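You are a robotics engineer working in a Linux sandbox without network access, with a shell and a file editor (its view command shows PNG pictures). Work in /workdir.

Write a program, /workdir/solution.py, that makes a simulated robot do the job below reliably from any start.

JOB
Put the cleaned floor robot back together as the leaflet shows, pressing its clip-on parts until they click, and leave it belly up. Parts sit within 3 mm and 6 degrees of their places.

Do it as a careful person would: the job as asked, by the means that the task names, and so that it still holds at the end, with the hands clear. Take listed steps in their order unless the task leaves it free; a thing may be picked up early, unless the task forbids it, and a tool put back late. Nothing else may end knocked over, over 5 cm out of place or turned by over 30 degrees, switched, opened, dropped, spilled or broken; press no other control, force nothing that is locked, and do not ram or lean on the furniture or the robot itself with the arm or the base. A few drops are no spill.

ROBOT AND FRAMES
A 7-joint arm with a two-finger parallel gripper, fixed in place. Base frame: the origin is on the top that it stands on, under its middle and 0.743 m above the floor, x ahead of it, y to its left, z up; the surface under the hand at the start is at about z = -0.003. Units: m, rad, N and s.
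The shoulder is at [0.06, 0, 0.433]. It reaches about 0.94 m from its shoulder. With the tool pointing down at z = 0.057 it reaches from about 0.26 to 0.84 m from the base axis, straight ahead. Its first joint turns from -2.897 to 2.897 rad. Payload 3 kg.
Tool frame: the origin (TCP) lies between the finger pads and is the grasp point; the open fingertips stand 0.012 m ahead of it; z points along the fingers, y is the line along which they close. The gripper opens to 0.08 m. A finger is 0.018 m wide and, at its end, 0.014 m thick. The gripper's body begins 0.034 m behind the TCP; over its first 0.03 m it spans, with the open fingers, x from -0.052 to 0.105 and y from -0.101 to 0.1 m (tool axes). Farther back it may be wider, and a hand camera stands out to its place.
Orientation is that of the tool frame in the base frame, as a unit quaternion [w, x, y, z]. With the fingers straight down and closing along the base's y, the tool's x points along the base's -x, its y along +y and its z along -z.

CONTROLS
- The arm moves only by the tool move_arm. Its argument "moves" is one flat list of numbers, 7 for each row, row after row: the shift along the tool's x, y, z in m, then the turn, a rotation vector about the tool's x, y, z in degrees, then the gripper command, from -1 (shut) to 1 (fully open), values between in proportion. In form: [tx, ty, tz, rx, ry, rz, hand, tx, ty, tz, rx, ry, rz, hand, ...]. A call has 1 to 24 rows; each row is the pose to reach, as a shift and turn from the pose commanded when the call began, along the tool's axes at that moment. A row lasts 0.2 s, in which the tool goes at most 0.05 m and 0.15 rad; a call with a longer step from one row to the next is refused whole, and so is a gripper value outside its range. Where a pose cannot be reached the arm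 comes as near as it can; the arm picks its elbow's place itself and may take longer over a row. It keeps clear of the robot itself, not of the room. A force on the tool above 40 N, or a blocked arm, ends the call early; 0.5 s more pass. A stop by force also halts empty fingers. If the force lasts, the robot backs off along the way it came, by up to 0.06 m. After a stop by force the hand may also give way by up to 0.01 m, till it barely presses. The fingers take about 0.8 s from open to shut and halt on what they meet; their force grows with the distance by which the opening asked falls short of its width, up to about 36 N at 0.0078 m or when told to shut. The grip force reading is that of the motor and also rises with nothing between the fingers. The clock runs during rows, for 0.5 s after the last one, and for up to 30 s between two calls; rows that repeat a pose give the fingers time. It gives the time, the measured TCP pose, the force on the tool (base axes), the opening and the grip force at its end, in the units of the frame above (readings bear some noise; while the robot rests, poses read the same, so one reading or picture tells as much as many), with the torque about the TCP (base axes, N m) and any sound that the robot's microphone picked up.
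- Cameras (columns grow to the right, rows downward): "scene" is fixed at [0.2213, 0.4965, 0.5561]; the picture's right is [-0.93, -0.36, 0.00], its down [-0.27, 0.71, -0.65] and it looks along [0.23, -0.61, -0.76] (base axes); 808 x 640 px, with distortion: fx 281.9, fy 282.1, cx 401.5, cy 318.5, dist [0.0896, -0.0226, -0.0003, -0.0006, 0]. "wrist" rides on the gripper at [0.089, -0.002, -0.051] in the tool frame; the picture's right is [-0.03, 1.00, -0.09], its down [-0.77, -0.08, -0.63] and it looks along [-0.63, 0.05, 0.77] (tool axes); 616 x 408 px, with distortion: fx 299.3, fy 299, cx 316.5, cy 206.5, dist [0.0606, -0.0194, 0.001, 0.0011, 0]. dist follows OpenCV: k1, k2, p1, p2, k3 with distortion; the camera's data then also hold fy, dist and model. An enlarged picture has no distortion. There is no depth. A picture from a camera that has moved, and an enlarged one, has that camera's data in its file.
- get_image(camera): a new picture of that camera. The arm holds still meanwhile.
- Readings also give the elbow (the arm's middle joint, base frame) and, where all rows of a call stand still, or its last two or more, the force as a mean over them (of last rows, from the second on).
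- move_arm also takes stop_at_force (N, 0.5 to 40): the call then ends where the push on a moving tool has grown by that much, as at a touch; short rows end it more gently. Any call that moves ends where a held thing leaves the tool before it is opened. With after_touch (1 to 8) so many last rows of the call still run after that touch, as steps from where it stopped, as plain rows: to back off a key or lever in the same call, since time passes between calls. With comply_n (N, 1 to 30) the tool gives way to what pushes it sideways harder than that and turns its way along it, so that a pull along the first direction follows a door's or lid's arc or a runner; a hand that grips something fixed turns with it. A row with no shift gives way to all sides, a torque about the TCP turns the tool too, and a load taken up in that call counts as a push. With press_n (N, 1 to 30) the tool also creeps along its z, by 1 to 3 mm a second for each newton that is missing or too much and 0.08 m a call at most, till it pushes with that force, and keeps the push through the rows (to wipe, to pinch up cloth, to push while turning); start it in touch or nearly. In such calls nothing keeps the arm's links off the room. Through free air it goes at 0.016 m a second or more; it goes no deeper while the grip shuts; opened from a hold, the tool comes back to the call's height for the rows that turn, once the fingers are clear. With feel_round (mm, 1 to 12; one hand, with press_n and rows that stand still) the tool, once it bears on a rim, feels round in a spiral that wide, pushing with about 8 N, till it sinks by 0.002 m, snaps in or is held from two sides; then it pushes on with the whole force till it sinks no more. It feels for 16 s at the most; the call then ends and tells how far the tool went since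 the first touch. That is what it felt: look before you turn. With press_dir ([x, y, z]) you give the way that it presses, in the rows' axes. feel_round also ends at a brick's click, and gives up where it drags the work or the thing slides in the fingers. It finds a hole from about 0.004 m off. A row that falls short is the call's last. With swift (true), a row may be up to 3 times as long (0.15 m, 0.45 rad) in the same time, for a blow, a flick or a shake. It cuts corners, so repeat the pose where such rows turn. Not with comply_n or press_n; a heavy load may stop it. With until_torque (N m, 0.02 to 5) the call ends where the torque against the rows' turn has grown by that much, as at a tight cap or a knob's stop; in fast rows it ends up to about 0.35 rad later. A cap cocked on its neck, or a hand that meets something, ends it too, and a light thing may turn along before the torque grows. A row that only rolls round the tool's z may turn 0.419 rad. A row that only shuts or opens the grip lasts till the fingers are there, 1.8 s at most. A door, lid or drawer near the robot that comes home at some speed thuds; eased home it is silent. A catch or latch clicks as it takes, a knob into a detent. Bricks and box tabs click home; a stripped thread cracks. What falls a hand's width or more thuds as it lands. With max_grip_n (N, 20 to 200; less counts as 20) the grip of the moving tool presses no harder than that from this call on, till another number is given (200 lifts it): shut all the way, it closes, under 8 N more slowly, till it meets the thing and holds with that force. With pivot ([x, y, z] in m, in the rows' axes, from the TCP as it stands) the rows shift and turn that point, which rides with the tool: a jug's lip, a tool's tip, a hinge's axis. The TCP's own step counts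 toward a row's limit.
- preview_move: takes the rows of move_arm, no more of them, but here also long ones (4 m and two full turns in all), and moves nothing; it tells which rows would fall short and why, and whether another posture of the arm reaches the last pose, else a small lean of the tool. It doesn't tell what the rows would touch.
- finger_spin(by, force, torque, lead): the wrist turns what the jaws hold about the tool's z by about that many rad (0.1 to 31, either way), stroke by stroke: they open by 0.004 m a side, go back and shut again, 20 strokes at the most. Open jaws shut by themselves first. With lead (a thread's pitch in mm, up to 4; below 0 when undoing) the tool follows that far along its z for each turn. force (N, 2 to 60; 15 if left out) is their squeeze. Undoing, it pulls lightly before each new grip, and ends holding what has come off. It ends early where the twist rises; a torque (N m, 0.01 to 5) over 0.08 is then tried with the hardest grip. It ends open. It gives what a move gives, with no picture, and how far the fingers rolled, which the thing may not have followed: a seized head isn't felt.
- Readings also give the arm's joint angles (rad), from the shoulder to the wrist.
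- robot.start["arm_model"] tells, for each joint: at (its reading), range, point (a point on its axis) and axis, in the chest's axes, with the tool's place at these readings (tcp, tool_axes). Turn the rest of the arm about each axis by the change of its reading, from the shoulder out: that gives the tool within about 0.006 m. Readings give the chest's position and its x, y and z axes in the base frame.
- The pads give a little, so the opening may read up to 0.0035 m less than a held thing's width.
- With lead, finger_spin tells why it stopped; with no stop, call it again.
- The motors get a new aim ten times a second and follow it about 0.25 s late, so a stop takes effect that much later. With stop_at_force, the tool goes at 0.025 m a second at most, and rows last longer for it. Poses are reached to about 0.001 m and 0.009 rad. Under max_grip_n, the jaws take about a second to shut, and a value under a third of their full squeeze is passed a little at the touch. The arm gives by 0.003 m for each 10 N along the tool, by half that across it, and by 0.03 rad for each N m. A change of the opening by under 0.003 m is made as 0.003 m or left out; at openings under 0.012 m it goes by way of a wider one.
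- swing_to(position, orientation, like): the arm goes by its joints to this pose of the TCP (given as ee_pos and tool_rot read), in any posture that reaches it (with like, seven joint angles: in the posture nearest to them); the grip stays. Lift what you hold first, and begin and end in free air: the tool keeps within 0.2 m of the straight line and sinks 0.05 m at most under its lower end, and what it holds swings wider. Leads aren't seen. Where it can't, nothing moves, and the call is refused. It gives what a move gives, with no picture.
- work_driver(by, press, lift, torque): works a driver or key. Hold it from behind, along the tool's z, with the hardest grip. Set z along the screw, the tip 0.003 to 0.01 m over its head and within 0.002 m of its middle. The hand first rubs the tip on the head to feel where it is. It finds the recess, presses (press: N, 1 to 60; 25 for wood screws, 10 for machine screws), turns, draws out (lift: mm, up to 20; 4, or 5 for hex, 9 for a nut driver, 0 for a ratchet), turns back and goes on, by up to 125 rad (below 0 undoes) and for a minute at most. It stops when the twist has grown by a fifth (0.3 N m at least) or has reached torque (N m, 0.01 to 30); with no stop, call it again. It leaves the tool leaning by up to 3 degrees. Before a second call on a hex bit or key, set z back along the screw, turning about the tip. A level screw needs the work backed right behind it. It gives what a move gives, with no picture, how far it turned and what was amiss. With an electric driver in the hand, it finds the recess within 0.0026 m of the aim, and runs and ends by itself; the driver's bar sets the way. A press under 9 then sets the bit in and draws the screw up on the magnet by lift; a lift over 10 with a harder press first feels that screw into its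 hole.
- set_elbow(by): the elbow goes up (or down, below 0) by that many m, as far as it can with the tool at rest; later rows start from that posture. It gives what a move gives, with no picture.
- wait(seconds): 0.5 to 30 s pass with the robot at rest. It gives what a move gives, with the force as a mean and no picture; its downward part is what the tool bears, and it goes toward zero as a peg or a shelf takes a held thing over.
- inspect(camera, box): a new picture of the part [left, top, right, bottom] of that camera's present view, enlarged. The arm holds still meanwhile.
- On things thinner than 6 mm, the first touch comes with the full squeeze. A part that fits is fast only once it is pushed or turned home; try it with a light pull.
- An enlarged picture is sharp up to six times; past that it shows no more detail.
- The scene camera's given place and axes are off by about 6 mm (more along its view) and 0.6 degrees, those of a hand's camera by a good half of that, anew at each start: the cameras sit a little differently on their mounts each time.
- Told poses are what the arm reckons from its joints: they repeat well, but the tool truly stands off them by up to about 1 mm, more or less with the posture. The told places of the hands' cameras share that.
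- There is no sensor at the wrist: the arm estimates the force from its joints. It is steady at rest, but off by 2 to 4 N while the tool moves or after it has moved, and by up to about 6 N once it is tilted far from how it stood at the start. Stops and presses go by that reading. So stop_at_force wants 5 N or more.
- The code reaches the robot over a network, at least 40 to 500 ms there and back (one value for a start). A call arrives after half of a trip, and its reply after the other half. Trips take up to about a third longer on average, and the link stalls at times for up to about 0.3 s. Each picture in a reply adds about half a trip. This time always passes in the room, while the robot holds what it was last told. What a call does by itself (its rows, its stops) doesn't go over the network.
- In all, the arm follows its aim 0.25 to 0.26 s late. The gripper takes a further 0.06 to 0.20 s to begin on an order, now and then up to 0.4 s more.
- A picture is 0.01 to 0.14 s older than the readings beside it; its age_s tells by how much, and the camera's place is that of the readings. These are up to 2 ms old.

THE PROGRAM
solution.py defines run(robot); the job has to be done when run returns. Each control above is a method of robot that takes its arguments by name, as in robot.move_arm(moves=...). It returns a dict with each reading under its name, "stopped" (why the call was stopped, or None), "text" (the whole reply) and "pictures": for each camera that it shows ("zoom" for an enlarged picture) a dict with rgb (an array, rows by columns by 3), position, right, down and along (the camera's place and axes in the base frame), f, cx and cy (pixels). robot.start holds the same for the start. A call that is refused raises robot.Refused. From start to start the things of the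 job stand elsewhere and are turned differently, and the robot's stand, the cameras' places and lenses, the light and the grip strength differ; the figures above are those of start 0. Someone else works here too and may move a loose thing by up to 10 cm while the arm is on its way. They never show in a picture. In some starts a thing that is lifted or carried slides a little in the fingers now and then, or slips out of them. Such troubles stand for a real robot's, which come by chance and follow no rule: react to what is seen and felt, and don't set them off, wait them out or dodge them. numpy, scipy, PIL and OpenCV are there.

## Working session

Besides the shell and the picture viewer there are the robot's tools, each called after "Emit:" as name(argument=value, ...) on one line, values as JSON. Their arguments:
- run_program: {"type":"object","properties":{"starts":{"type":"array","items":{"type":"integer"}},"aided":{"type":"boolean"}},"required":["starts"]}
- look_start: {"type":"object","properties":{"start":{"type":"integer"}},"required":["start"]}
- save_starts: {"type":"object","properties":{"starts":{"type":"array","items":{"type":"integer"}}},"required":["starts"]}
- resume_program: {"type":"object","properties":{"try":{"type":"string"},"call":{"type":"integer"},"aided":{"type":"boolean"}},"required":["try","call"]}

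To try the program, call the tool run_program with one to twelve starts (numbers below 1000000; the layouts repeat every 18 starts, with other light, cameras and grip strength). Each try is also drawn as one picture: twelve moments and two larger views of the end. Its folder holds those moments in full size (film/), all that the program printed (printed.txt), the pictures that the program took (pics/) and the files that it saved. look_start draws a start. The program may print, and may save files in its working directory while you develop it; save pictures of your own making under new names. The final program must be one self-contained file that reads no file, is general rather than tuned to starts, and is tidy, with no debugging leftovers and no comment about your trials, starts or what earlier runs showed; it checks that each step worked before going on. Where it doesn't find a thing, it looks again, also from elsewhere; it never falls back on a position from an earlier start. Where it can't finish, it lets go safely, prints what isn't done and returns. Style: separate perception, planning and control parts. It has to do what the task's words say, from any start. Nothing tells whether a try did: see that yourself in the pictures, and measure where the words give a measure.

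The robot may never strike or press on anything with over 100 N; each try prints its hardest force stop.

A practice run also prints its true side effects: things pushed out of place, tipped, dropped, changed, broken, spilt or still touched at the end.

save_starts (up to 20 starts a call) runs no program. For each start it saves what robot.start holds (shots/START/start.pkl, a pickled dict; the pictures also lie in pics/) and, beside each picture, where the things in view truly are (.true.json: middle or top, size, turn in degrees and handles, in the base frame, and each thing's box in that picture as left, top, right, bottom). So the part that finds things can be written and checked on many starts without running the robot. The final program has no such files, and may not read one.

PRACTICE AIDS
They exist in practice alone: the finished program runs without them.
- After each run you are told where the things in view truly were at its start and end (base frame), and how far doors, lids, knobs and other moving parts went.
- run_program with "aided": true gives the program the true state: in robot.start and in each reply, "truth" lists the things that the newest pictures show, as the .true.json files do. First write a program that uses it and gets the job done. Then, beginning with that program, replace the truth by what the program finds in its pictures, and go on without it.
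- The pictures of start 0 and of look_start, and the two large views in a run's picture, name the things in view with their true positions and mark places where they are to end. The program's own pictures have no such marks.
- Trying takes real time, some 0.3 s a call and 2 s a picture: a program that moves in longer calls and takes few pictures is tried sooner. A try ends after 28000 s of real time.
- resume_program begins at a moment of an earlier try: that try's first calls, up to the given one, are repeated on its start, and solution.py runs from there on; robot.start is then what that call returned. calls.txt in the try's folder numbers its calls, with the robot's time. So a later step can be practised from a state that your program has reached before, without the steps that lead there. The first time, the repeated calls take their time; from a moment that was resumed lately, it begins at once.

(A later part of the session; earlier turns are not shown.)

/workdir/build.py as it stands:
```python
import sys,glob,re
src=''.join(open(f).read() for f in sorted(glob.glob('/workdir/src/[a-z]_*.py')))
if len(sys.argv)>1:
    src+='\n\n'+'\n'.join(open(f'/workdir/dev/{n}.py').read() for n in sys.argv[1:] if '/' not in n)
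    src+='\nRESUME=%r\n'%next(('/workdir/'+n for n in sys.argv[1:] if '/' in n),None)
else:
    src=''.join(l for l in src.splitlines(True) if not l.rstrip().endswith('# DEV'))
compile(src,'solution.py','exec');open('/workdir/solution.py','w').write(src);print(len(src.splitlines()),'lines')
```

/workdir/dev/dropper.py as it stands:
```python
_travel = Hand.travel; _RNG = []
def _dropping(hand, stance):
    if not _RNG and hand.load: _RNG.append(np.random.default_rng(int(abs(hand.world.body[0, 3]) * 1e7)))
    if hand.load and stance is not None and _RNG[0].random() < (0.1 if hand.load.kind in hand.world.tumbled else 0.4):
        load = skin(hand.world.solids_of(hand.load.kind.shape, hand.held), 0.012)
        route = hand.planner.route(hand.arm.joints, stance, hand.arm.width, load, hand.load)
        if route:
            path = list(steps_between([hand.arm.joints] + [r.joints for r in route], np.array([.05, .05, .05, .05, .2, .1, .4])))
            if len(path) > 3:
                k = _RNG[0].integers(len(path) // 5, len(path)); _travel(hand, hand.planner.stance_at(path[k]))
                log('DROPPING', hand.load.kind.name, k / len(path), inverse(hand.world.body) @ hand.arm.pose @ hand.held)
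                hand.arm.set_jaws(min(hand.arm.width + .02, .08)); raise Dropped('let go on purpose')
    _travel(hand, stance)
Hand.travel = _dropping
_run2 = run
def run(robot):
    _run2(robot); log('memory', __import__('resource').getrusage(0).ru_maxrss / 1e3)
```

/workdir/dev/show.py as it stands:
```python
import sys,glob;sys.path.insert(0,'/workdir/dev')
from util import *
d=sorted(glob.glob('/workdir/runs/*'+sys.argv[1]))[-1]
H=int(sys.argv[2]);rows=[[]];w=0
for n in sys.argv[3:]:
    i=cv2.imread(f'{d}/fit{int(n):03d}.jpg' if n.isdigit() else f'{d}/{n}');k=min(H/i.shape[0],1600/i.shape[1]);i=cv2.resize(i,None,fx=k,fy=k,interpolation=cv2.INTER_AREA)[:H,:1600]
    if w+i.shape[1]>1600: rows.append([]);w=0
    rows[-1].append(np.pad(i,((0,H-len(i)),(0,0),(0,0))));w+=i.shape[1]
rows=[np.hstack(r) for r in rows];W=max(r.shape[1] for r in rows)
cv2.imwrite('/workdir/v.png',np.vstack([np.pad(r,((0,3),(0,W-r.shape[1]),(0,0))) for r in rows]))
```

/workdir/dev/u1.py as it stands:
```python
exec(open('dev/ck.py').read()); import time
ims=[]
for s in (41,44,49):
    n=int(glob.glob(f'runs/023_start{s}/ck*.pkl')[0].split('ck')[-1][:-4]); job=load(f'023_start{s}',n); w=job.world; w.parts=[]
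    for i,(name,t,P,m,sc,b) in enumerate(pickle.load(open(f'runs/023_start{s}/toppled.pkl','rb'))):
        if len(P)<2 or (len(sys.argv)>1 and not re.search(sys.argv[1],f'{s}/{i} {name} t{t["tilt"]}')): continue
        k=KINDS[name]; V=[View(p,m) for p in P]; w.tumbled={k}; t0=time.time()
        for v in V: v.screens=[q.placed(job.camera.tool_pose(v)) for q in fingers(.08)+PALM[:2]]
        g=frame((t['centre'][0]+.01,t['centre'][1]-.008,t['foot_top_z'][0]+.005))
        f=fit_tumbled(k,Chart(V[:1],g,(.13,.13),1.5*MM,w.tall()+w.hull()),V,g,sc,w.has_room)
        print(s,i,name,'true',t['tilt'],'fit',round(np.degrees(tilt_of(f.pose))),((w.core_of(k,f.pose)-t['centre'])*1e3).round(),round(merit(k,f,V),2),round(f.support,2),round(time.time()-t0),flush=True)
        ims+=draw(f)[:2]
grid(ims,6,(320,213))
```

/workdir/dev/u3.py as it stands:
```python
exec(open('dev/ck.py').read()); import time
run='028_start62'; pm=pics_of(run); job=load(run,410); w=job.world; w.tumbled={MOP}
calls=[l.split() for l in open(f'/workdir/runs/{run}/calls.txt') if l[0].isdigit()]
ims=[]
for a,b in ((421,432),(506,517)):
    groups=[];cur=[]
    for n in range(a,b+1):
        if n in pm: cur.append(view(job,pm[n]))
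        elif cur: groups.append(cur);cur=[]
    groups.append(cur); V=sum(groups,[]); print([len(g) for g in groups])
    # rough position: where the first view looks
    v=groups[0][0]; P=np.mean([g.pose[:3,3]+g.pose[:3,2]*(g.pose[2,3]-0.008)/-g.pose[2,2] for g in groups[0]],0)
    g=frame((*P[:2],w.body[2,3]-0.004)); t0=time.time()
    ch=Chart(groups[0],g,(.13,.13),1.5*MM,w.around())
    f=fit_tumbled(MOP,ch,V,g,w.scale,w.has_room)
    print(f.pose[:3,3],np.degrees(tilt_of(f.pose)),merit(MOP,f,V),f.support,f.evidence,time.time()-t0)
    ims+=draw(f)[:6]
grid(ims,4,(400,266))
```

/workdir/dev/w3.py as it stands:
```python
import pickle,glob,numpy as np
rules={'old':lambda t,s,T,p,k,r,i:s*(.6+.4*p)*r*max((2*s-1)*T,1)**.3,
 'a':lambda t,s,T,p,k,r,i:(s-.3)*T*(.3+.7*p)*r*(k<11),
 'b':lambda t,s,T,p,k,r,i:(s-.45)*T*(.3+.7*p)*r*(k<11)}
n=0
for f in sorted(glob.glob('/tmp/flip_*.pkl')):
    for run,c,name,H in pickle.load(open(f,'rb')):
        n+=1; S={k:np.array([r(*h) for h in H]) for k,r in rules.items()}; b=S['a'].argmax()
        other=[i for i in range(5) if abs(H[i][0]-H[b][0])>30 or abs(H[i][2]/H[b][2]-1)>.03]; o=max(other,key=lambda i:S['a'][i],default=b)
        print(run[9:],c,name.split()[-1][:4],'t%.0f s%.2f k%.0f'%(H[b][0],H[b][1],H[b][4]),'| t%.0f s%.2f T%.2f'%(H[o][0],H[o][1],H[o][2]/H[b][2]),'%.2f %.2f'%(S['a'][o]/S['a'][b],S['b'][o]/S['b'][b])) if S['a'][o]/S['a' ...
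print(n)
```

```bash
cd /workdir; (timeout 550 python3 dev/u1.py > /tmp/u1.txt 2>&1 &  timeout 550 python3 dev/u3.py > /tmp/u3.txt 2>&1; wait); cut -c1-150 /tmp/u1.txt | tail -30; cut -c1-150 /tmp/u3.txt | tail; python3 dev/w3.py | tail -40 | cut -c1-150
```

```text
41 6 mesh screen true 54 fit 54 [-0. -1.  1.] 0.96 0.96 12
41 7 pleated filter true 90 fit 90 [ 0. -1.  2.] 0.93 0.93 15
41 8 battery cover true 9 fit 9 [-0. -1.  1.] 0.94 0.94 10
41 9 brush guard true 0 fit 0 [-0. -0.  2.] 0.9 0.9 26
41 10 mop plate true 4 fit 4 [-0. -0.  1.] 0.94 0.94 11
41 11 side brush true 0 fit 0 [ 6. -9.  1.] 0.91 0.91 9
44 0 axle clip true 90 fit 89 [ 1.  1. -2.] 0.97 0.97 9
44 1 battery pack true 90 fit 89 [ 0. -0. -1.] 0.84 0.84 11
44 2 ball caster true 91 fit 91 [ 0.  0. -2.] 0.93 0.93 7
44 3 side brush true 20 fit 20 [ -5. -10.  -0.] 0.91 0.91 12
44 4 wheel module true 0 fit 0 [ 1. -1. -2.] 0.92 0.92 10
44 5 dust box true 9 fit 9 [ 1.  1. -3.] 0.89 0.89 12
44 6 mesh screen true 10 fit 10 [ 1. -1. -1.] 0.95 0.95 14
44 7 pleated filter true 90 fit 90 [ 1. -0. -2.] 0.88 0.9 15
44 8 battery cover true 0 fit 0 [-0. -1. -1.] 0.85 0.85 12
44 9 brush guard true 0 fit 0 [ 1.  1. -2.] 0.85 0.85 30
44 10 mop plate true 17 fit 14 [ 1. -1. -2.] 0.91 0.91 17
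44 11 axle clip true 90 fit 91 [ 0.  1. -2.] 0.88 0.88 9
44 12 side brush true 0 fit 0 [ 6. -9. -2.] 0.91 0.91 12
49 0 axle clip true 90 fit 90 [-0. -0.  1.] 0.99 0.99 9
49 1 battery pack true 15 fit 15 [-1. -0.  1.] 0.97 0.97 10
49 3 side brush true 180 fit 180 [ 3. 10.  2.] 0.93 0.93 12
49 4 wheel module true 0 fit 0 [ 0. -0.  0.] 0.94 0.94 12
49 5 dust box true 8 fit 8 [1. 0. 0.] 0.91 0.91 17
49 6 mesh screen true 23 fit 23 [-0. -0.  1.] 0.93 0.93 13
49 7 pleated filter true 0 fit 2 [-1. -1.  1.] 0.79 0.79 14
49 8 battery cover true 0 fit 1 [-1. -1.  1.] 0.92 0.92 12
49 9 brush guard true 0 fit 0 [0. 0. 1.] 0.87 0.87 31
49 10 mop plate true 0 fit 5 [-1. -1.  2.] 0.89 0.89 17
49 11 axle clip true 90 fit 91 [0. 1. 1.] 0.96 0.96 8
[2, 1, 1, 1, 1]
[ 0.57  -0.086  0.014] 179.2424729069823 0.8441351354425205 0.8441351354425205 416.5953645632679 30.323302030563354
[2, 1, 1, 1, 1]
[ 0.57  -0.086  0.014] 179.22449744950342 0.876263086874828 0.876263086874828 441.10624073865705 31.87463068962097
100 713 cast t92 s0.92 k1 | t92 s0.92 T1.00 1.00 1.00
100 723 cast t92 s0.94 k1 | t92 s0.94 T1.00 1.00 1.00
100 760 cast t91 s0.87 k0 | t91 s0.87 T1.00 1.00 1.00
100 796 cast t92 s0.95 k0 | t92 s0.95 T1.00 1.00 1.00
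100 823 cast t0 s0.91 k0 | t180 s0.93 T0.89 0.93 0.94
102 258 clip t180 s0.97 k0 | t0 s0.79 T1.27 0.92 0.82
102 323 clip t0 s0.89 k0 | t180 s0.97 T0.79 0.89 0.93
104 351 clip t180 s0.97 k1 | t0 s0.81 T1.27 0.96 0.88
104 397 clip t89 s0.96 k0 | t91 s0.99 T0.93 0.96 0.97
104 407 clip t179 s0.95 k0 | t1 s0.79 T1.27 0.96 0.87
104 435 clip t91 s0.98 k0 | t91 s0.98 T1.00 1.00 1.00
104 493 clip t90 s0.98 k0 | t90 s0.94 T1.04 0.97 0.96
105 303 clip t90 s0.96 k1 | t90 s0.95 T0.97 0.95 0.95
107 146 pack t86 s0.83 k0 | t94 s0.84 T0.92 0.94 0.94
107 156 pack t86 s0.83 k0 | t94 s0.84 T0.92 0.94 0.95
107 192 pack t90 s0.96 k1 | t90 s0.87 T1.08 0.95 0.90
107 492 clip t90 s0.97 k8 | t178 s0.92 T0.94 0.88 0.86
90 314 clip t180 s0.95 k0 | t0 s0.76 T1.30 0.95 0.84
90 350 clip t90 s0.98 k-0 | t90 s0.92 T1.06 0.96 0.93
90 386 clip t90 s0.95 k-0 | t91 s0.97 T0.97 0.99 1.00
90 396 clip t180 s0.93 k0 | t0 s0.75 T1.30 0.92 0.81
90 411 clip t180 s0.95 k-0 | t0 s0.77 T1.30 0.94 0.83
90 426 clip t180 s0.93 k0 | t0 s0.76 T1.30 0.93 0.82
94 365 clip t89 s0.98 k-0 | t179 s0.97 T0.92 0.90 0.89
94 463 clip t91 s0.99 k-0 | t89 s0.97 T0.94 0.91 0.90
97
```

```bash
cd /workdir; sed -i 's/(0.1 if hand.load.kind in hand.world.tumbled else 0.4)/(0.03 if hand.load.kind in hand.world.tumbled else 0.35)/' dev/dropper.py; python3 build.py aid devlog dropper; rm -rf src_033; cp -r src src_033; df -h /workdir | tail -1; free -m | head -2
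```

```text
2419 lines
/dev/vda        252G  8.7G   73G  11% /
               total        used        free      shared  buff/cache   available
Mem:            3983         391        3352          13         500        3592
```

Emit:
run_program(starts=[90,92,94,100,102,104,105,107], aided=true)

```text
start 90: the program ran to its end; ended at 2514 s after 858 calls; force stops 0; side effects: vac mop was dropped, not set down; picture: runs/033_start90/film.png
truly, at the start (base frame, m): floor robot body middle [0.36, -0.066, 0.042], turned -104.0 degrees; battery pack middle [0.142, -0.341, 0.023], turned -88.0 degrees; brush roller middle [0.436, 0.285, 0.02], turned -101.0 degrees; dust box middle [0.251, 0.36, 0.027], turned 92.0 degrees; mesh screen middle [0.369, -0.314, 0.013], turned 74.0 degrees; pleated filter middle [0.273, -0.498, 0.013], turned 73.0 degrees; battery cover middle [0.119, -0.445, 0.012], turned 148.0 degrees; brush guard middle [0.531, 0.272, 0.015], turned -80.0 degrees; axle clip middle [0.322, 0.283, 0.013], turned 91.0 degrees; wheel module middle [0.356, 0.151, 0.036], turned -128.0 degrees; side brush middle [0.279, 0.201, 0.012], turned 47.0 degrees; axle clip middle [0.331, 0.388, 0.013], turned 87.0 degrees; wheel module middle [0.297, -0.247, 0.036], turned -133.0 degrees; side brush middle [0.282, -0.337, 0.012], turned -7.0 degrees; ball caster middle [0.358, 0.248, 0.02], turned 102.0 degrees; mop plate middle [0.435, -0.384, 0.012], turned -93.0 degrees
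truly, at the end (base frame, m): floor robot body middle [0.36, -0.065, 0.042], turned -104.0 degrees; brush roller middle [0.371, -0.066, 0.058], turned -104.0 degrees; dust box middle [0.438, -0.084, 0.056], turned -104.0 degrees; pleated filter middle [0.437, -0.084, 0.08], turned -104.0 degrees; battery cover middle [0.294, -0.049, 0.073], turned 76.0 degrees; brush guard middle [0.372, -0.068, 0.077], turned -104.0 degrees; axle clip middle [0.35, -0.155, 0.072], turned -104.0 degrees; wheel module middle [0.401, 0.051, 0.058], turned -104.0 degrees; side brush middle [0.279, 0.201, 0.012], turned 47.0 degrees; axle clip middle [0.393, 0.02, 0.072], turned 76.0 degrees; wheel module middle [0.343, -0.186, 0.058], turned -104.0 degrees; side brush middle [0.282, -0.337, 0.012], turned -7.0 degrees; ball caster middle [0.358, 0.248, 0.02], turned 102.0 degrees; mop plate middle [0.545, -0.117, 0.012], turned -100.0 degrees; leaflet middle [0.676, -0.027, 0.129], turned -101.0 degrees
wheel module: let go on purpose
dust box: let go on purpose
mesh screen: let go on purpose
mop plate: let go on purpose
mop plate: no grasp reaches it
mop plate: no grasp reaches it
mop plate: no grasp reaches it
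mop plate: no grasp reaches it
mop plate: no grasp reaches it
mop plate: no grasp reaches it
mop plate: no grasp reaches it
mop plate: no grasp reaches it
mop plate: no grasp reaches it
mop plate: no grasp reaches it
mop plate: no grasp reaches it
mop plate: no grasp reaches it
mop plate: no grasp reaches it
Stopped: the mop plate cannot be fitted.
Not fitted: mop plate, side brush, ball caster

start 92: the program ran to its end; ended at 2348 s after 851 calls; force stops 0; side effects: none; picture: runs/033_start92/film.png
truly, at the start (base frame, m): floor robot body middle [0.42, -0.026, 0.036], turned -130.0 degrees; battery pack middle [0.156, -0.173, 0.017], turned 173.0 degrees; brush roller middle [0.619, 0.234, 0.014], turned -40.0 degrees; dust box middle [0.588, 0.428, 0.019], turned -107.0 degrees; mesh screen middle [0.343, -0.242, 0.008], turned 157.0 degrees; pleated filter middle [0.136, -0.349, 0.007], turned -6.0 degrees; battery cover middle [0.04, -0.258, 0.006], turned -11.0 degrees; brush guard middle [0.764, 0.128, 0.009], turned -33.0 degrees; axle clip middle [0.651, 0.386, 0.0], turned -155.0 degrees; wheel module middle [0.52, 0.16, 0.03], turned -152.0 degrees; side brush middle [0.454, 0.261, 0.007], turned 11.0 degrees; axle clip middle [0.387, 0.364, 0.0], turned 176.0 degrees; wheel module middle [0.267, -0.168, 0.03], turned 56.0 degrees; side brush middle [0.219, -0.244, 0.007], turned -161.0 degrees; ball caster middle [0.604, 0.331, 0.015], turned 112.0 degrees; mop plate middle [0.34, -0.441, 0.005], turned -60.0 degrees
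truly, at the end (base frame, m): floor robot body middle [0.421, -0.026, 0.036], turned -130.0 degrees; brush roller middle [0.43, -0.033, 0.052], turned -130.0 degrees; dust box middle [0.48, -0.077, 0.049], turned -130.0 degrees; pleated filter middle [0.48, -0.077, 0.073], turned 50.0 degrees; battery cover middle [0.371, 0.016, 0.066], turned -130.0 degrees; brush guard middle [0.43, -0.034, 0.07], turned -130.0 degrees; axle clip middle [0.373, -0.1, 0.065], turned -130.0 degrees; wheel module middle [0.507, 0.057, 0.051], turned -130.0 degrees; side brush middle [0.409, 0.125, 0.071], turned 109.0 degrees; axle clip middle [0.487, 0.033, 0.065], turned -131.0 degrees; wheel module middle [0.353, -0.124, 0.051], turned 50.0 degrees; side brush middle [0.291, -0.042, 0.071], turned -11.0 degrees; ball caster middle [0.33, 0.051, 0.066], turned -120.0 degrees; mop plate middle [0.514, -0.105, 0.069], turned 50.0 degrees; service mat middle [0.414, -0.016, -0.002], turned -127.0 degrees; leaflet middle [0.665, -0.189, 0.124], turned -125.0 degrees
battery pack: let go on purpose
battery cover: let go on purpose
brush roller: let go on purpose
axle clip: let go on purpose
wheel module: let go on purpose
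wheel module: let go on purpose
dust box: let go on purpose
All parts are home.

start 94: the program ran to its end; ended at 2056 s after 759 calls; force stops 0; side effects: none; picture: runs/033_start94/film.png
truly, at the start (base frame, m): floor robot body middle [0.48, 0.014, 0.042], turned -132.0 degrees; battery pack middle [0.235, -0.089, 0.023], turned 41.0 degrees; brush roller middle [0.824, 0.273, 0.02], turned -127.0 degrees; dust box middle [0.631, 0.422, 0.027], turned 8.0 degrees; mesh screen middle [0.378, -0.193, 0.013], turned -138.0 degrees; pleated filter middle [0.22, -0.321, 0.012], turned -43.0 degrees; battery cover middle [0.097, -0.224, 0.011], turned -25.0 degrees; brush guard middle [0.85, 0.08, 0.013], turned 123.0 degrees; axle clip middle [0.651, 0.222, 0.013], turned -80.0 degrees; wheel module middle [0.607, 0.168, 0.037], turned 22.0 degrees; side brush middle [0.547, 0.313, 0.012], turned 33.0 degrees; axle clip middle [0.745, 0.367, 0.013], turned -69.0 degrees; wheel module middle [0.339, -0.127, 0.037], turned -144.0 degrees; side brush middle [0.269, -0.18, 0.012], turned 116.0 degrees; ball caster middle [0.455, 0.355, 0.012], turned 34.0 degrees; mop plate middle [0.358, -0.335, 0.012], turned 60.0 degrees
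truly, at the end (base frame, m): floor robot body middle [0.481, 0.014, 0.042], turned -132.0 degrees; brush roller middle [0.491, 0.007, 0.059], turned -132.0 degrees; dust box middle [0.542, -0.041, 0.057], turned 48.0 degrees; pleated filter middle [0.541, -0.041, 0.082], turned 48.0 degrees; battery cover middle [0.43, 0.061, 0.074], turned -132.0 degrees; brush guard middle [0.49, 0.006, 0.078], turned -132.0 degrees; axle clip middle [0.428, -0.062, 0.073], turned -133.0 degrees; wheel module middle [0.575, 0.099, 0.059], turned 48.0 degrees; side brush middle [0.474, 0.174, 0.08], turned 108.0 degrees; axle clip middle [0.553, 0.075, 0.073], turned -132.0 degrees; wheel module middle [0.405, -0.087, 0.059], turned -132.0 degrees; side brush middle [0.343, 0.002, 0.08], turned -12.0 degrees; ball caster middle [0.388, 0.1, 0.074], turned -47.0 degrees; mop plate middle [0.576, -0.073, 0.078], turned -133.0 degrees; service mat middle [0.481, 0.014, 0.003], turned -132.0 degrees; leaflet middle [0.709, -0.182, 0.128], turned -134.0 degrees
battery cover: let go on purpose
brush guard: let go on purpose
dust box: let go on purpose
side brush: let go on purpose
All parts are home.

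start 100: the program ran to its end; ended at 2811 s after 1037 calls; force stops 1, the hardest at 40 N; side effects: none; picture: runs/033_start100/film.png
truly, at the start (base frame, m): floor robot body middle [0.343, 0.214, 0.039], turned -79.0 degrees; battery pack middle [0.244, -0.005, 0.02], turned 90.0 degrees; brush roller middle [0.334, 0.585, 0.017], turned -87.0 degrees; dust box middle [0.175, 0.647, 0.024], turned 173.0 degrees; mesh screen middle [0.429, -0.018, 0.01], turned 98.0 degrees; pleated filter middle [0.403, -0.209, 0.009], turned -40.0 degrees; battery cover middle [0.22, -0.208, 0.008], turned 63.0 degrees; brush guard middle [0.48, 0.609, 0.012], turned -90.0 degrees; axle clip middle [0.23, 0.515, 0.01], turned 31.0 degrees; wheel module middle [0.312, 0.427, 0.034], turned 113.0 degrees; side brush middle [0.168, 0.442, 0.009], turned -63.0 degrees; axle clip middle [0.047, 0.463, 0.002], turned 27.0 degrees; wheel module middle [0.346, 0.01, 0.034], turned 97.0 degrees; side brush middle [0.362, -0.094, 0.009], turned 27.0 degrees; ball caster middle [0.271, 0.576, 0.017], turned 7.0 degrees; mop plate middle [0.507, -0.074, 0.009], turned 106.0 degrees
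truly, at the end (base frame, m): floor robot body middle [0.344, 0.215, 0.039], turned -79.0 degrees; brush roller middle [0.356, 0.217, 0.056], turned -79.0 degrees; dust box middle [0.424, 0.23, 0.054], turned -79.0 degrees; pleated filter middle [0.424, 0.229, 0.079], turned 101.0 degrees; battery cover middle [0.276, 0.202, 0.071], turned 101.0 degrees; brush guard middle [0.356, 0.217, 0.075], turned -79.0 degrees; axle clip middle [0.373, 0.126, 0.07], turned -80.0 degrees; wheel module middle [0.333, 0.34, 0.056], turned 101.0 degrees; side brush middle [0.271, 0.097, 0.077], turned 40.0 degrees; axle clip middle [0.339, 0.308, 0.07], turned 101.0 degrees; wheel module middle [0.379, 0.094, 0.056], turned -79.0 degrees; side brush middle [0.212, 0.305, 0.077], turned 160.0 degrees; ball caster middle [0.22, 0.191, 0.071], turned 138.0 degrees; mop plate middle [0.47, 0.238, 0.075], turned 101.0 degrees; service mat middle [0.338, 0.218, 0.0], turned -85.0 degrees; leaflet middle [0.664, 0.306, 0.126], turned -85.0 degrees
brush roller: let go on purpose
axle clip: let go on purpose
axle clip: let go on purpose
axle clip: let go on purpose
dust box: let go on purpose
side brush: let go on purpose
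side brush: it slipped out of the fingers
All parts are home.

start 102: the program ran to its end; ended at 2942 s after 1079 calls; force stops 1, the hardest at 40 N; side effects: none; picture: runs/033_start102/film.png
truly, at the start (base frame, m): floor robot body middle [0.47, 0.052, 0.044], turned -125.0 degrees; battery pack middle [0.182, -0.138, 0.025], turned 70.0 degrees; brush roller middle [0.681, 0.297, 0.022], turned -126.0 degrees; dust box middle [0.643, 0.47, 0.029], turned -91.0 degrees; mesh screen middle [0.382, -0.192, 0.015], turned 37.0 degrees; pleated filter middle [0.295, -0.302, 0.015], turned -127.0 degrees; battery cover middle [0.172, -0.262, 0.014], turned -45.0 degrees; brush guard middle [0.814, 0.213, 0.017], turned -163.0 degrees; axle clip middle [0.583, 0.323, 0.015], turned 14.0 degrees; wheel module middle [0.559, 0.219, 0.039], turned 61.0 degrees; side brush middle [0.482, 0.333, 0.014], turned 43.0 degrees; axle clip middle [0.563, 0.385, 0.015], turned 169.0 degrees; wheel module middle [0.32, -0.091, 0.039], turned 29.0 degrees; ball caster middle [0.494, 0.397, 0.022], turned 10.0 degrees; mop plate middle [0.392, -0.294, 0.014], turned 48.0 degrees; leaflet middle [0.734, -0.087, 0.131], turned -126.0 degrees
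truly, at the end (base frame, m): floor robot body middle [0.493, 0.056, 0.044], turned -133.0 degrees; brush roller middle [0.501, 0.048, 0.061], turned -133.0 degrees; dust box middle [0.553, 0.002, 0.058], turned -133.0 degrees; pleated filter middle [0.553, 0.002, 0.083], turned 47.0 degrees; battery cover middle [0.442, 0.103, 0.076], turned 48.0 degrees; brush guard middle [0.502, 0.048, 0.08], turned -133.0 degrees; axle clip middle [0.564, 0.115, 0.075], turned 47.0 degrees; wheel module middle [0.586, 0.139, 0.061], turned 48.0 degrees; side brush middle [0.338, 0.039, 0.081], turned -132.0 degrees; axle clip middle [0.44, -0.019, 0.075], turned 48.0 degrees; wheel module middle [0.418, -0.044, 0.061], turned 47.0 degrees; side brush middle [0.501, 0.201, 0.081], turned -12.0 degrees; ball caster middle [0.401, 0.14, 0.075], turned -55.0 degrees; mop plate middle [0.587, -0.03, 0.079], turned 47.0 degrees; service mat middle [0.458, 0.046, 0.005], turned -126.0 degrees; leaflet middle [0.734, -0.087, 0.131], turned -126.0 degrees
axle clip: let go on purpose
brush guard: let go on purpose
wheel module: let go on purpose
dust box: let go on purpose
pleated filter: let go on purpose
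side brush: let go on purpose
ball caster: let go on purpose
ball caster: the body has moved
All parts are home.

start 104: the program ran to its end; ended at 3673 s after 1318 calls; force stops 0; side effects: none; picture: runs/033_start104/film.png
truly, at the start (base frame, m): floor robot body middle [0.461, 0.012, 0.04], turned -135.0 degrees; battery pack middle [0.213, -0.072, 0.021], turned 58.0 degrees; brush roller middle [0.757, 0.339, 0.018], turned 128.0 degrees; dust box middle [0.619, 0.383, 0.025], turned 50.0 degrees; mesh screen middle [0.366, -0.202, 0.012], turned 53.0 degrees; pleated filter middle [0.2, -0.328, 0.011], turned -161.0 degrees; battery cover middle [0.07, -0.212, 0.01], turned -126.0 degrees; brush guard middle [0.851, 0.18, 0.014], turned -167.0 degrees; axle clip middle [0.704, 0.458, 0.004], turned 71.0 degrees; wheel module middle [0.596, 0.177, 0.035], turned -94.0 degrees; side brush middle [0.529, 0.297, 0.011], turned 26.0 degrees; axle clip middle [0.682, 0.315, 0.012], turned -63.0 degrees; wheel module middle [0.32, -0.117, 0.035], turned 65.0 degrees; side brush middle [0.285, -0.177, 0.011], turned 20.0 degrees; ball caster middle [0.641, 0.287, 0.019], turned -102.0 degrees; mop plate middle [0.333, -0.355, 0.011], turned -137.0 degrees
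truly, at the end (base frame, m): floor robot body middle [0.462, 0.013, 0.04], turned -135.0 degrees; brush roller middle [0.472, 0.005, 0.057], turned -135.0 degrees; dust box middle [0.517, -0.043, 0.054], turned 45.0 degrees; pleated filter middle [0.517, -0.042, 0.078], turned 45.0 degrees; battery cover middle [0.415, 0.06, 0.071], turned -135.0 degrees; brush guard middle [0.47, 0.004, 0.075], turned -135.0 degrees; axle clip middle [0.407, -0.058, 0.07], turned 45.0 degrees; wheel module middle [0.556, 0.089, 0.056], turned -135.0 degrees; side brush middle [0.311, 0.003, 0.076], turned -135.0 degrees; axle clip middle [0.534, 0.067, 0.07], turned 45.0 degrees; wheel module middle [0.385, -0.08, 0.056], turned -135.0 degrees; side brush middle [0.477, 0.153, 0.076], turned -15.0 degrees; ball caster middle [0.369, 0.049, 0.08], turned 107.0 degrees; mop plate middle [0.549, -0.075, 0.074], turned 45.0 degrees; service mat middle [0.469, 0.02, 0.002], turned -133.0 degrees; leaflet middle [0.732, -0.189, 0.128], turned -132.0 degrees
battery pack: let go on purpose
battery cover: let go on purpose
axle clip: let go on purpose
wheel module: let go on purpose
pleated filter: let go on purpose
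pleated filter: let go on purpose
mop plate: let go on purpose
side brush: let go on purpose
side brush: it slipped out of the fingers
ball caster: let go on purpose
ball caster: it has moved
ball caster: the fingers met something
Stopped: the ball caster cannot be fitted.
Not fitted: ball caster

start 105: the program ran to its end; ended at 2267 s after 903 calls; force stops 0; side effects: none; picture: runs/033_start105/film.png
truly, at the start (base frame, m): floor robot body middle [0.344, 0.298, 0.039], turned -92.0 degrees; battery pack middle [0.202, 0.072, 0.02], turned 1.0 degrees; brush roller middle [0.408, 0.613, 0.016], turned 148.0 degrees; dust box middle [0.222, 0.767, 0.022], turned -135.0 degrees; mesh screen middle [0.404, 0.056, 0.01], turned 91.0 degrees; pleated filter middle [0.348, -0.177, 0.006], turned -153.0 degrees; battery cover middle [0.219, -0.136, 0.008], turned -50.0 degrees; brush guard middle [0.512, 0.688, 0.012], turned 74.0 degrees; axle clip middle [0.214, 0.653, 0.01], turned -151.0 degrees; wheel module middle [0.335, 0.501, 0.033], turned 132.0 degrees; side brush middle [0.061, 0.529, 0.001], turned -26.0 degrees; axle clip middle [0.308, 0.726, 0.01], turned -54.0 degrees; wheel module middle [0.328, 0.103, 0.033], turned -98.0 degrees; side brush middle [0.332, 0.018, 0.009], turned 177.0 degrees; ball caster middle [0.316, 0.625, 0.017], turned -14.0 degrees; mop plate middle [0.486, -0.092, 0.009], turned 20.0 degrees
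truly, at the end (base frame, m): floor robot body middle [0.345, 0.299, 0.039], turned -92.0 degrees; brush roller middle [0.356, 0.298, 0.056], turned -92.0 degrees; dust box middle [0.425, 0.296, 0.053], turned 88.0 degrees; pleated filter middle [0.425, 0.296, 0.078], turned -92.0 degrees; battery cover middle [0.276, 0.301, 0.07], turned -92.0 degrees; brush guard middle [0.357, 0.298, 0.074], turned -92.0 degrees; axle clip middle [0.36, 0.389, 0.069], turned -92.0 degrees; wheel module middle [0.361, 0.421, 0.055], turned 88.0 degrees; side brush middle [0.23, 0.203, 0.076], turned 148.0 degrees; axle clip middle [0.353, 0.208, 0.069], turned -92.0 degrees; wheel module middle [0.352, 0.175, 0.055], turned 88.0 degrees; side brush middle [0.247, 0.397, 0.076], turned -92.0 degrees; ball caster middle [0.221, 0.303, 0.07], turned 89.0 degrees; mop plate middle [0.471, 0.294, 0.074], turned 88.0 degrees; service mat middle [0.345, 0.298, 0.0], turned -92.0 degrees; leaflet middle [0.674, 0.328, 0.126], turned -91.0 degrees
battery pack: let go on purpose
battery cover: let go on purpose
brush roller: it has moved
brush roller: let go on purpose
dust box: let go on purpose
side brush: let go on purpose
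ball caster: let go on purpose
ball caster: the fingers met something
All parts are home.

start 107: the program ran to its end; ended at 2138 s after 874 calls; force stops 0; side effects: none; picture: runs/033_start107/film.png
truly, at the start (base frame, m): floor robot body middle [0.474, 0.015, 0.041], turned -133.0 degrees; battery pack middle [0.111, -0.171, 0.022], turned 13.0 degrees; brush roller middle [0.729, 0.241, 0.019], turned -133.0 degrees; dust box middle [0.674, 0.411, 0.026], turned -56.0 degrees; mesh screen middle [0.377, -0.211, 0.012], turned -169.0 degrees; pleated filter middle [0.257, -0.309, 0.011], turned 68.0 degrees; battery cover middle [0.094, -0.266, 0.009], turned -28.0 degrees; brush guard middle [0.782, 0.197, 0.014], turned 45.0 degrees; axle clip middle [0.605, 0.401, 0.012], turned 110.0 degrees; wheel module middle [0.616, 0.172, 0.036], turned -157.0 degrees; side brush middle [0.571, 0.298, 0.011], turned -83.0 degrees; axle clip middle [0.452, 0.324, 0.004], turned 170.0 degrees; wheel module middle [0.343, -0.124, 0.036], turned -125.0 degrees; side brush middle [0.239, -0.181, 0.011], turned 48.0 degrees; ball caster middle [0.545, 0.381, 0.015], turned 123.0 degrees; mop plate middle [0.337, -0.329, 0.011], turned -132.0 degrees
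truly, at the end (base frame, m): floor robot body middle [0.474, 0.015, 0.041], turned -133.0 degrees; brush roller middle [0.483, 0.007, 0.059], turned -133.0 degrees; dust box middle [0.534, -0.041, 0.056], turned 47.0 degrees; pleated filter middle [0.534, -0.041, 0.081], turned -133.0 degrees; battery cover middle [0.423, 0.063, 0.073], turned 47.0 degrees; brush guard middle [0.483, 0.007, 0.077], turned 47.0 degrees; axle clip middle [0.546, 0.074, 0.072], turned 47.0 degrees; wheel module middle [0.569, 0.099, 0.058], turned -133.0 degrees; side brush middle [0.483, 0.162, 0.079], turned -14.0 degrees; axle clip middle [0.419, -0.061, 0.072], turned -133.0 degrees; wheel module middle [0.397, -0.085, 0.059], turned -133.0 degrees; side brush middle [0.321, 0.019, 0.079], turned 107.0 degrees; ball caster middle [0.382, 0.102, 0.073], turned 162.0 degrees; mop plate middle [0.568, -0.073, 0.077], turned 47.0 degrees; service mat middle [0.474, 0.015, 0.002], turned -133.0 degrees; leaflet middle [0.733, -0.18, 0.127], turned -136.0 degrees
battery pack: let go on purpose
battery cover: let go on purpose
brush roller: let go on purpose
axle clip: let go on purpose
dust box: it slipped out of the fingers
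mesh screen: let go on purpose
ball caster: let go on purpose
All parts are home.
```

```bash
cd /workdir; ./lg 033_start90 . 150 | grep -v bears | grep -A14 'DROPPING mop'; echo; n=$(./lg 033_start102 'limit' | cut -d' ' -f1); ./lgr 033_start102 $((n-22)) $((n+8)) 170 | grep -v bears; echo; n=$(./lg 033_start100 'limit' | cut -d' ' -f1); ./lgr 033_start100 $((n-14)) $((n+6)) 170 | grep -v bears; ./knocks 033
```

```text
604 1602: DROPPING mop plate 0.867 <23.3 135.0 97.7|-0.2 -0.1 -178.9> 
605 1604: TROUBLE mop plate let go on purpose 
612 1613: relocated 0.935 <-0.2 -0.2 0.3|0.1 -0.1 0>  #85
612 1613: ---- checkpoint 
632 1712: doubtful mop plate 0.955 {-0.2 8.9 4.1|1 t86} 
644 1766: examined mop plate 0.879 0.879 1 {0.2 8.0 7.6|0 t88}  #86
656 1814: examined mop plate 0.891 0.891 1 {0.4 8.1 7.5|0 t88}  #87
656 1814: TROUBLE mop plate no grasp reaches it 
661 1850: relocated 0.934 <-0.1 -0.2 0.2|0 0 0>  #88
661 1850: ---- checkpoint 
672 1872: examined mop plate 0.883 0.883 1 {0.3 8.2 7.3|0 t88}  #89
672 1872: TROUBLE mop plate no grasp reaches it 
677 1905: relocated 0.928 <0.1 0.3 -0.2|0 0 0>  #90
677 1905: ---- checkpoint 
688 1926: examined mop plate 0.874 0.874 1 {0.3 8.1 7.6|0 t88}  #91

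243 514: examined axle clip 0.918 0.919 1 {0.4 7.1 3.9|-0 t52}  #33
253 553: examined axle clip 0.917 0.917 1 {0.4 7.3 4.0|-0 t53}  #34
257 588:   > stopped in row 5: touch 
258 589: drags [0.4 -0.3 5.3] <-0.2 -0.4 0|-0.2 0.2 -0.2> 
259 590:   > stopped in row 3: the force on the tool passed its limit at 40 N (the readings are from after the stop) 
259 590: dragged axle clip [0.025 0.0433 0] [2.2 -2.1 0.2] <23.1 -40.8 0|-0.1 0.3 -0.3> 
260 591: ---- checkpoint 

219 451: in hand 0.941 0.86 <0 0.4 -0.8|-0.1 0.9 -0.1> {7.6 -5.9 4.3|0 t37}  #24
224 457: in hand 0.89 0.877 <0 0 -0.3|0 -0.2 0.1> {0.2 0.4 2.0|1 t0}  #25
224 457: body 0.945 0.237 <-0.5 -0.2 0.5|0 0 -0.1> 2  #26
226 461: release at 57.14 0 
227 462:   ~ moved brush roller [-1 1 -16] 1 t105 
231 468:   > stopped in row 11: the force on the tool passed its limit at 40 N (the readings are from after the stop) 
233 471:   > stopped in row 4: touch 
233 471: pushed brush roller 0.0178 [-0.9 -0.2 1.4] 
234 472: SEATED brush roller 0 {-0.2 0.1 1.5|-0 t0} 
234 472: ---- checkpoint 
237 476: examined axle clip 0.92 0.92 1 {0.2 -0.1 -0.2|0 t0}  #27
237 476: grasp axle clip 0.428 0.00665 True 0.0298 0.062 
033_start100 477 axle clip at : module 32
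033_start102 912 ball caster TROUBLE : brush 142
033_start102 974 ball caster in : body 22, pack 28, roller 22, box 15, screen 15, filter 15, cover 28, guard 20, clip 29, module 33, brush 29, clip 16, module 16, plate 14
033_start102 981 ball caster ---- : brush 41
033_start104 92 battery pack in : brush 22
033_start107 331 axle clip grasp : box 68
033_start107 339 axle clip in : box 19
033_start92 482 wheel module in : screen 14
```

```bash
cd /workdir; ./lg 033_start104 . 130 | grep -v -E 'bears|checkpoint|confirm|stopped in|rest <' | grep -A70 'DROPPING ball' | cut -d: -f2-
```

```text
 DROPPING ball caster 0.774 <-45.5 -107.3 117.9|-0.2 0.1 72.8> 
 TROUBLE ball caster let go on purpose 
 relocated 0.968 <-0.6 0.2 -0.2|0 0 0.1>  #141
 doubtful ball caster 0.987 {47.5 -23.6 13.6|-3 t172} 
 examined ball caster 0.597 0.597 0.939 {1.4 4.8 22.8|-5 t158}  #142
 doubtful ball caster 0.861 {-99.7 -150.2 53.6|-15 t171} 
 examined ball caster 0.813 0.813 0.861 {-121.0 -152.4 18.4|-3 t83}  #143
 examined ball caster 0.789 0.789 0.919 {-120.1 -152.3 22.1|-0 t87}  #144
 examined ball caster 0.761 0.761 1 {-114.1 -149.8 28.8|-13 t91}  #145
 grasp ball caster 4.34 0.419 False 0.027 0.043 
 TROUBLE ball caster it has moved 
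 relocated 0.967 <-0.1 0.1 0|0 0 0>  #147
 examined ball caster 0.87 0.87 0.795 {-120.9 -157.2 17.5|12 t91}  #148
 examined ball caster 0.861 0.861 0.769 {-134.5 -130.7 17.6|0 t92}  #149
 examined ball caster 0.802 0.802 0.716 {-133.8 -130.4 18.2|-15 t95}  #150
 examined ball caster 0.821 0.821 0.974 {-116.9 -155.4 21.0|-5 t91}  #151
 examined ball caster 0.821 0.821 0.627 {-131.1 -136.0 18.3|-2 t94}  #152
 examined ball caster 0.858 0.858 0.763 {-131.6 -137.0 17.3|-1 t92}  #153
 examined ball caster 0.85 0.85 0.769 {-131.2 -136.6 17.5|4 t93}  #154
 examined ball caster 0.852 0.852 0.769 {-131.4 -136.7 17.9|8 t94}  #155
 examined ball caster 0.769 0.769 0.662 {-130.4 -134.9 20.4|4 t96}  #156
 grasp ball caster 7.69 2.87 False 0.027 0.043 
 TROUBLE ball caster the fingers met something 
 relocated 0.974 <0.1 -0.1 -0.1|0.1 0 0>  #158
 examined ball caster 0.845 0.845 0.782 {-128.7 -135.5 17.7|14 t92}  #159
 examined ball caster 0.856 0.856 0.763 {-130.4 -136.4 17.4|-8 t92}  #160
 GAVE UP the ball caster cannot be fitted 
 real time 6493 cpu 1758 
 memory 317.8 
```

```bash
cd /workdir; python3 dev/show.py 033_start104 230 142 143 149; ./lgr 033_start102 900 985 150 | grep -v -E 'bears|~ moved (b|d|m|p|a|w)|checkpoint' | head -50
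```

```text
902 2520: gripped 0.0257 0.0273 [1.6 -1.4 -0.6] 
904 2521: in hand 0.951 0.764 <0.1 -0.2 -0.1|0.1 0.8 1.6> {-0.2 0.6 0.3|7 t1}  #126
906 2528: DROPPING ball caster 0.76 <-58.8 -146.6 91.8|-0.4 -0.8 91.3> 
907 2529: TROUBLE ball caster let go on purpose 
912 2536:   ~ moved side brush [-21 -135 -37] -48 t0 
915 2537: relocated 0.944 <0.6 -0.3 0|0 0 0.1>  #127
930 2562: doubtful ball caster 0.981 {11.5 153.5 86.7|11 t174} 
941 2592: examined ball caster 0.495 0.495 1 {12.8 154.7 86.8|9 t177}  #128
941 2592: doubtful ball caster 0.853 {6.1 -16.4 6.0|12 t78} 
951 2620: examined ball caster 0.941 0.941 1 {5.1 -15.8 16.5|15 t92}  #129
961 2650: examined ball caster 0.946 0.946 1 {5.3 -15.9 16.3|-11 t92}  #130
963 2669: rest <450.0 275.0 6.1|0 0 49.9> 
963 2669: grasp ball caster 3.92 2.01e-05 False 0.027 0.043 
966 2674: confirm 0.924 0.875 1 {5.2 -15.8 16.2|1 t91}  #131
970 2681: gripped 0.0259 0.027 [3.2 -2.3 1.1] 
972 2682: in hand 0.939 0.767 <-0.4 -0.1 -0.1|0 0.2 -0.2> {5.0 -16.0 16.8|-5 t92}  #132
974 2694:   ~ moved floor robot body [21 5 0] -7 t0 
974 2694:   ~ moved side brush [18 23 0] -7 t0 
976 2697:   > stopped in row 2: touch 
976 2697: set down <-14.1 -0.6 -26.5|-0.1 0.3 0.7> [0.4 -1.6 -1.8] 
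981 2708:   ~ moved side brush [41 4 0] -7 t0 
```

View /workdir/v.png

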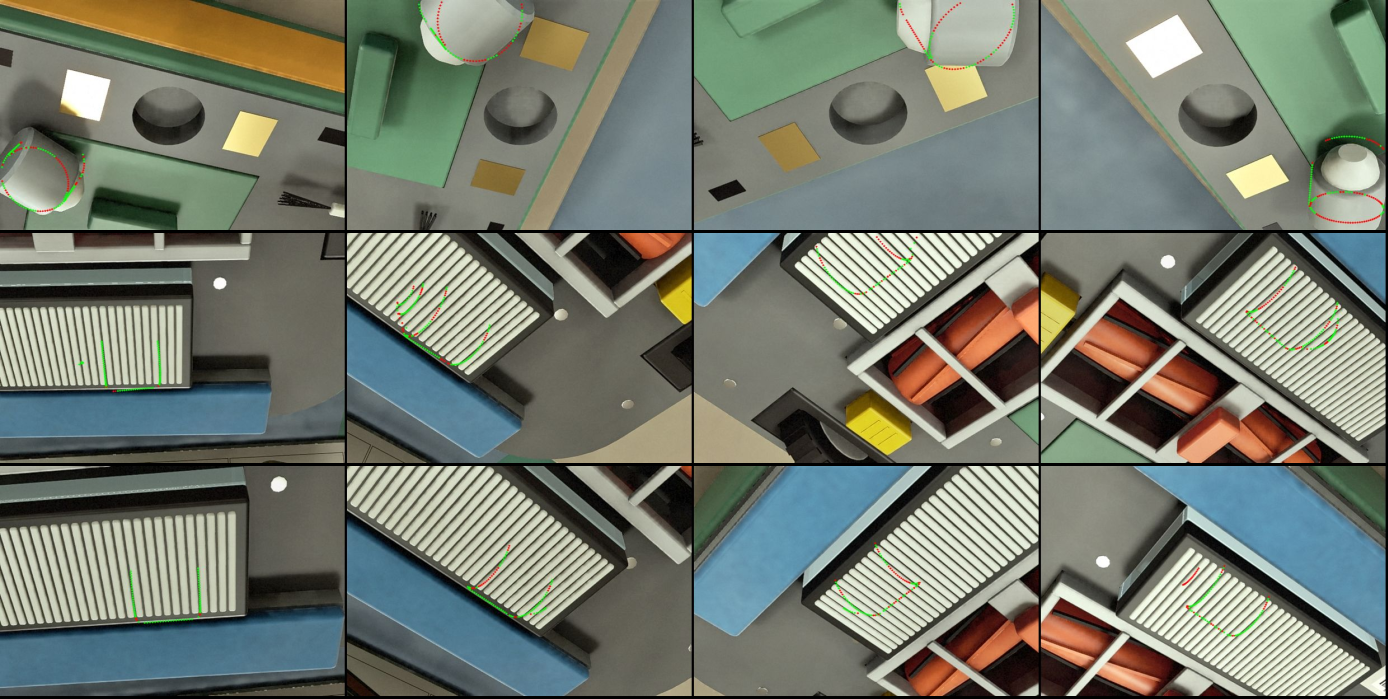

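```bash
cd /workdir; sed -n '1,/^def lies_of/p' src/d_finding.py; sed -n '/^class View/,/^class Fit\|^def /p' src/*.py | head -75
```

```text
# ======================================================================================
# Perception: finding things
# ======================================================================================

UPRIGHT = np.eye(4)


class Chart:
    """Views redrawn on planes parallel to the x-y plane of `ground`, out to `half` either way."""

    def __init__(self, views, ground, half, cell=2 * MM, screens=()):
        self.views, self.ground, self.cell, self.screens = views, ground, cell, screens
        counts = [fft.next_fast_len(int(2 * reach / cell)) for reach in half]
        xs, ys = np.meshgrid(*((np.arange(count) - count / 2) * cell for count in counts))
        self.points = transform(ground, np.stack([xs, ys, 0 * xs], -1))
        self._edges = {}

    def redraw(self, view, height=0.0):
        """A view's tones on the plane at a height, and where it shows that plane."""
        points = self.points + height * self.ground[:3, 2]
        pixels, depth = view.project(points)
        coarse = points[::3, ::3]
        shown = view.shows(coarse.reshape(-1, 3), self.screens).reshape(coarse.shape[:2])
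        shown = cv2.resize(shown.astype(np.float32), depth.shape[::-1]) > 0.99
        return sample(view.tones(0.4 * self.cell * view.f / np.median(depth[::9, ::9])), pixels), shown

    def edges(self, height):
        """The spectrum of the edges at a height; each is a phasor of twice its direction."""
        level = round(height / (2 * self.cell))
        if level not in self._edges:
            total, seen = 0.0, 1e-6
            for view in self.views:
                tones, shown = self.redraw(view, 2 * self.cell * level)
                dx, dy = (cv2.Sobel(tones, -1, *order, scale=0.25) for order in ((1, 0), (0, 1)))
                xx, yy, xy = (cv2.transform(a * b, np.ones((1, 3)) / 3) for a, b in ((dx, dx), (dy, dy), (dx, dy)))
                total, seen = total + (yy - xx - 2j * xy) * shown / (xx + yy + 0.025 ** 2), seen + shown
            self._edges[level] = fft.fft2(ndimage.gaussian_filter((total / seen).astype(np.complex64), 0.8))
        return self._edges[level]

    def outline(self, shape, scale, lie, side):
        """A lying shape's outline from above or below: the edges at its height, its points and phasors."""
        index, points, weight = shape.seen_from(10 * side * lie[2, :3])
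        points, tangents = transform(lie, points * scale), shape.samples[index, 3:6] @ lie[:3, :3].T
        order = np.argsort(points[:, 2])
        height = points[order[np.searchsorted(np.cumsum(weight[order]), weight.sum() / 2)], 2]
        weight = weight * (np.abs(points[:, 2] - height) < 0.015 * scale + 0.03 * np.sin(tilt_of(lie)))
        eye = self.views[0].pose[2, 3] - self.ground[2, 3]
        spokes = points[:, :2] @ (1, 1j) * (eye - height) / (eye - points[:, 2]) / self.cell
        return self.edges(height), spokes, (tangents[:, :2] @ (1, 1j)) ** 2 * weight / weight.sum()

    def candidates(self, shape, scale, yaws, count, lie=UPRIGHT):
        """The likeliest poses of a shape that lies on the ground as at `lie`, turned within a range."""
        outlines = [self.outline(shape, scale, lie, side) for side in ((1, -1) if shape.solids and lie is UPRIGHT else (1,))]
        turns = int((yaws[1] - yaws[0]) * np.abs(outlines[0][1]).max() / 2) + 1
        best, best_yaw = np.zeros((2, *self.points.shape[:2]), np.float32)
        for yaw in np.linspace(*yaws, turns, endpoint=False):
            spectrum = 0.0
            for (edges, spokes, phasors), share in zip(outlines, (1.0, 0.7)):
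                turned, kernel = spokes * np.exp(1j * yaw), np.zeros_like(edges)
                cells = np.rint([turned.imag, turned.real]).astype(int) % np.reshape(best.shape, (2, 1))
                np.add.at(kernel, tuple(cells), share * phasors * np.exp(2j * yaw))
                spectrum = spectrum + edges * fft.fft2(kernel).conj()
            score = fft.ifft2(spectrum).real
            best_yaw[score > best] = yaw
            best = np.maximum(best, score)
        peaks = np.argwhere((best == cv2.dilate(best, np.ones((7, 7)))) & (best > 0.1))
        peaks = sorted(map(tuple, peaks), key=lambda cell: -best[cell])[:count]
        return [frame(self.points[cell], self.ground[:3, :3]) @ frame(yaw=best_yaw[cell]) @ lie for cell in peaks]


def paint_match(kind, pose, scale, views):
    """How well a part at this pose would have the colour of its kind, from 0 to 1."""
    scores = [0.0]
    for view in views:
        paint = kind.top if unit(view.pose[:3, 3] - pose[:3, 3]) @ pose[:3, 2] > 0.3 else kind.flank
        spots = transform(pose, np.array(list(product(paint.xs, paint.ys, [paint.z]))) * MM * scale)
        shown = spots[view.shows(spots)]
        if 2 * len(shown) >= len(spots):
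            tones = sample(view.tones(1), view.project(shown)[0][None])[0]
            colour = tones @ np.exp(2j * np.pi * np.arange(3) / 3) / tones.mean(1)
            traits = np.c_[np.degrees(np.angle(colour)) % 360, np.abs(colour), tones.mean(1) / view.brightness]
            low, high = np.array([paint.hue, paint.saturation, paint.brightness]).T
            miss = (traits - np.clip(traits, low, high)) / (10, 0.06, 0.1)
            scores.append(np.exp(-0.5 * (miss ** 2).sum(1)).mean())
    return max(scores)


def merit(kind, fit, views):
    """How sure it is that a fit shows a part of this kind."""
    return fit.support * (0.6 + 0.4 * paint_match(kind, fit.pose, fit.scale, views)) * min(1, fit.in_sight + 0.5)


@lru_cache(maxsize=None)
def lies_of(kind, scale):
class View:
    """An undistorted picture. `mount` is the shared correction of the camera's told pose,
    `screens` are solids in the base frame that may hide things."""

    def __init__(self, picture, mount, screens=()):
        self.rgb = np.ascontiguousarray(picture["rgb"], np.uint8)
        self.f, self.centre = picture["f"], np.array([picture["cx"], picture["cy"]])
        self.told, self.mount, self.screens = told_pose(picture), mount, list(screens)
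        self.brightness = np.median(self.tones(1)[::8, ::8])

    @property
    def pose(self):
        return self.told @ self.mount

    def project(self, points):
        """Pixels and depths of points in the base frame."""
        local = transform(inverse(self.pose), points)
        depth = np.maximum(local[..., 2], 1e-6)
        return local[..., :2] / depth[..., None] * self.f + self.centre, depth

    def shows(self, points, screens=()):
        pixels, _ = self.project(points)
        inside = ((pixels > 3) & (pixels < np.array(self.rgb.shape[1::-1]) - 4)).all(1)
        for solid in (*self.screens, *screens):
            inside[inside] = ~solid.hides(points[inside], self.pose[:3, 3], MM)
        return inside

    def tones(self, blur):
        """Square-root tones, which even out the grain, smoothed by about `blur` pixels."""
        return self._smoothed(int(np.clip(np.round(2 * np.log2(max(blur, 0.5))), -1, 8)))

    @lru_cache(maxsize=48)
    def _smoothed(self, level):
        tones = cv2.LUT(self.rgb, np.sqrt(np.arange(8, 264, dtype=np.float32) / 263))
        return cv2.GaussianBlur(tones, (0, 0), 2 ** (level / 2))


def sample(image, pixels):
```

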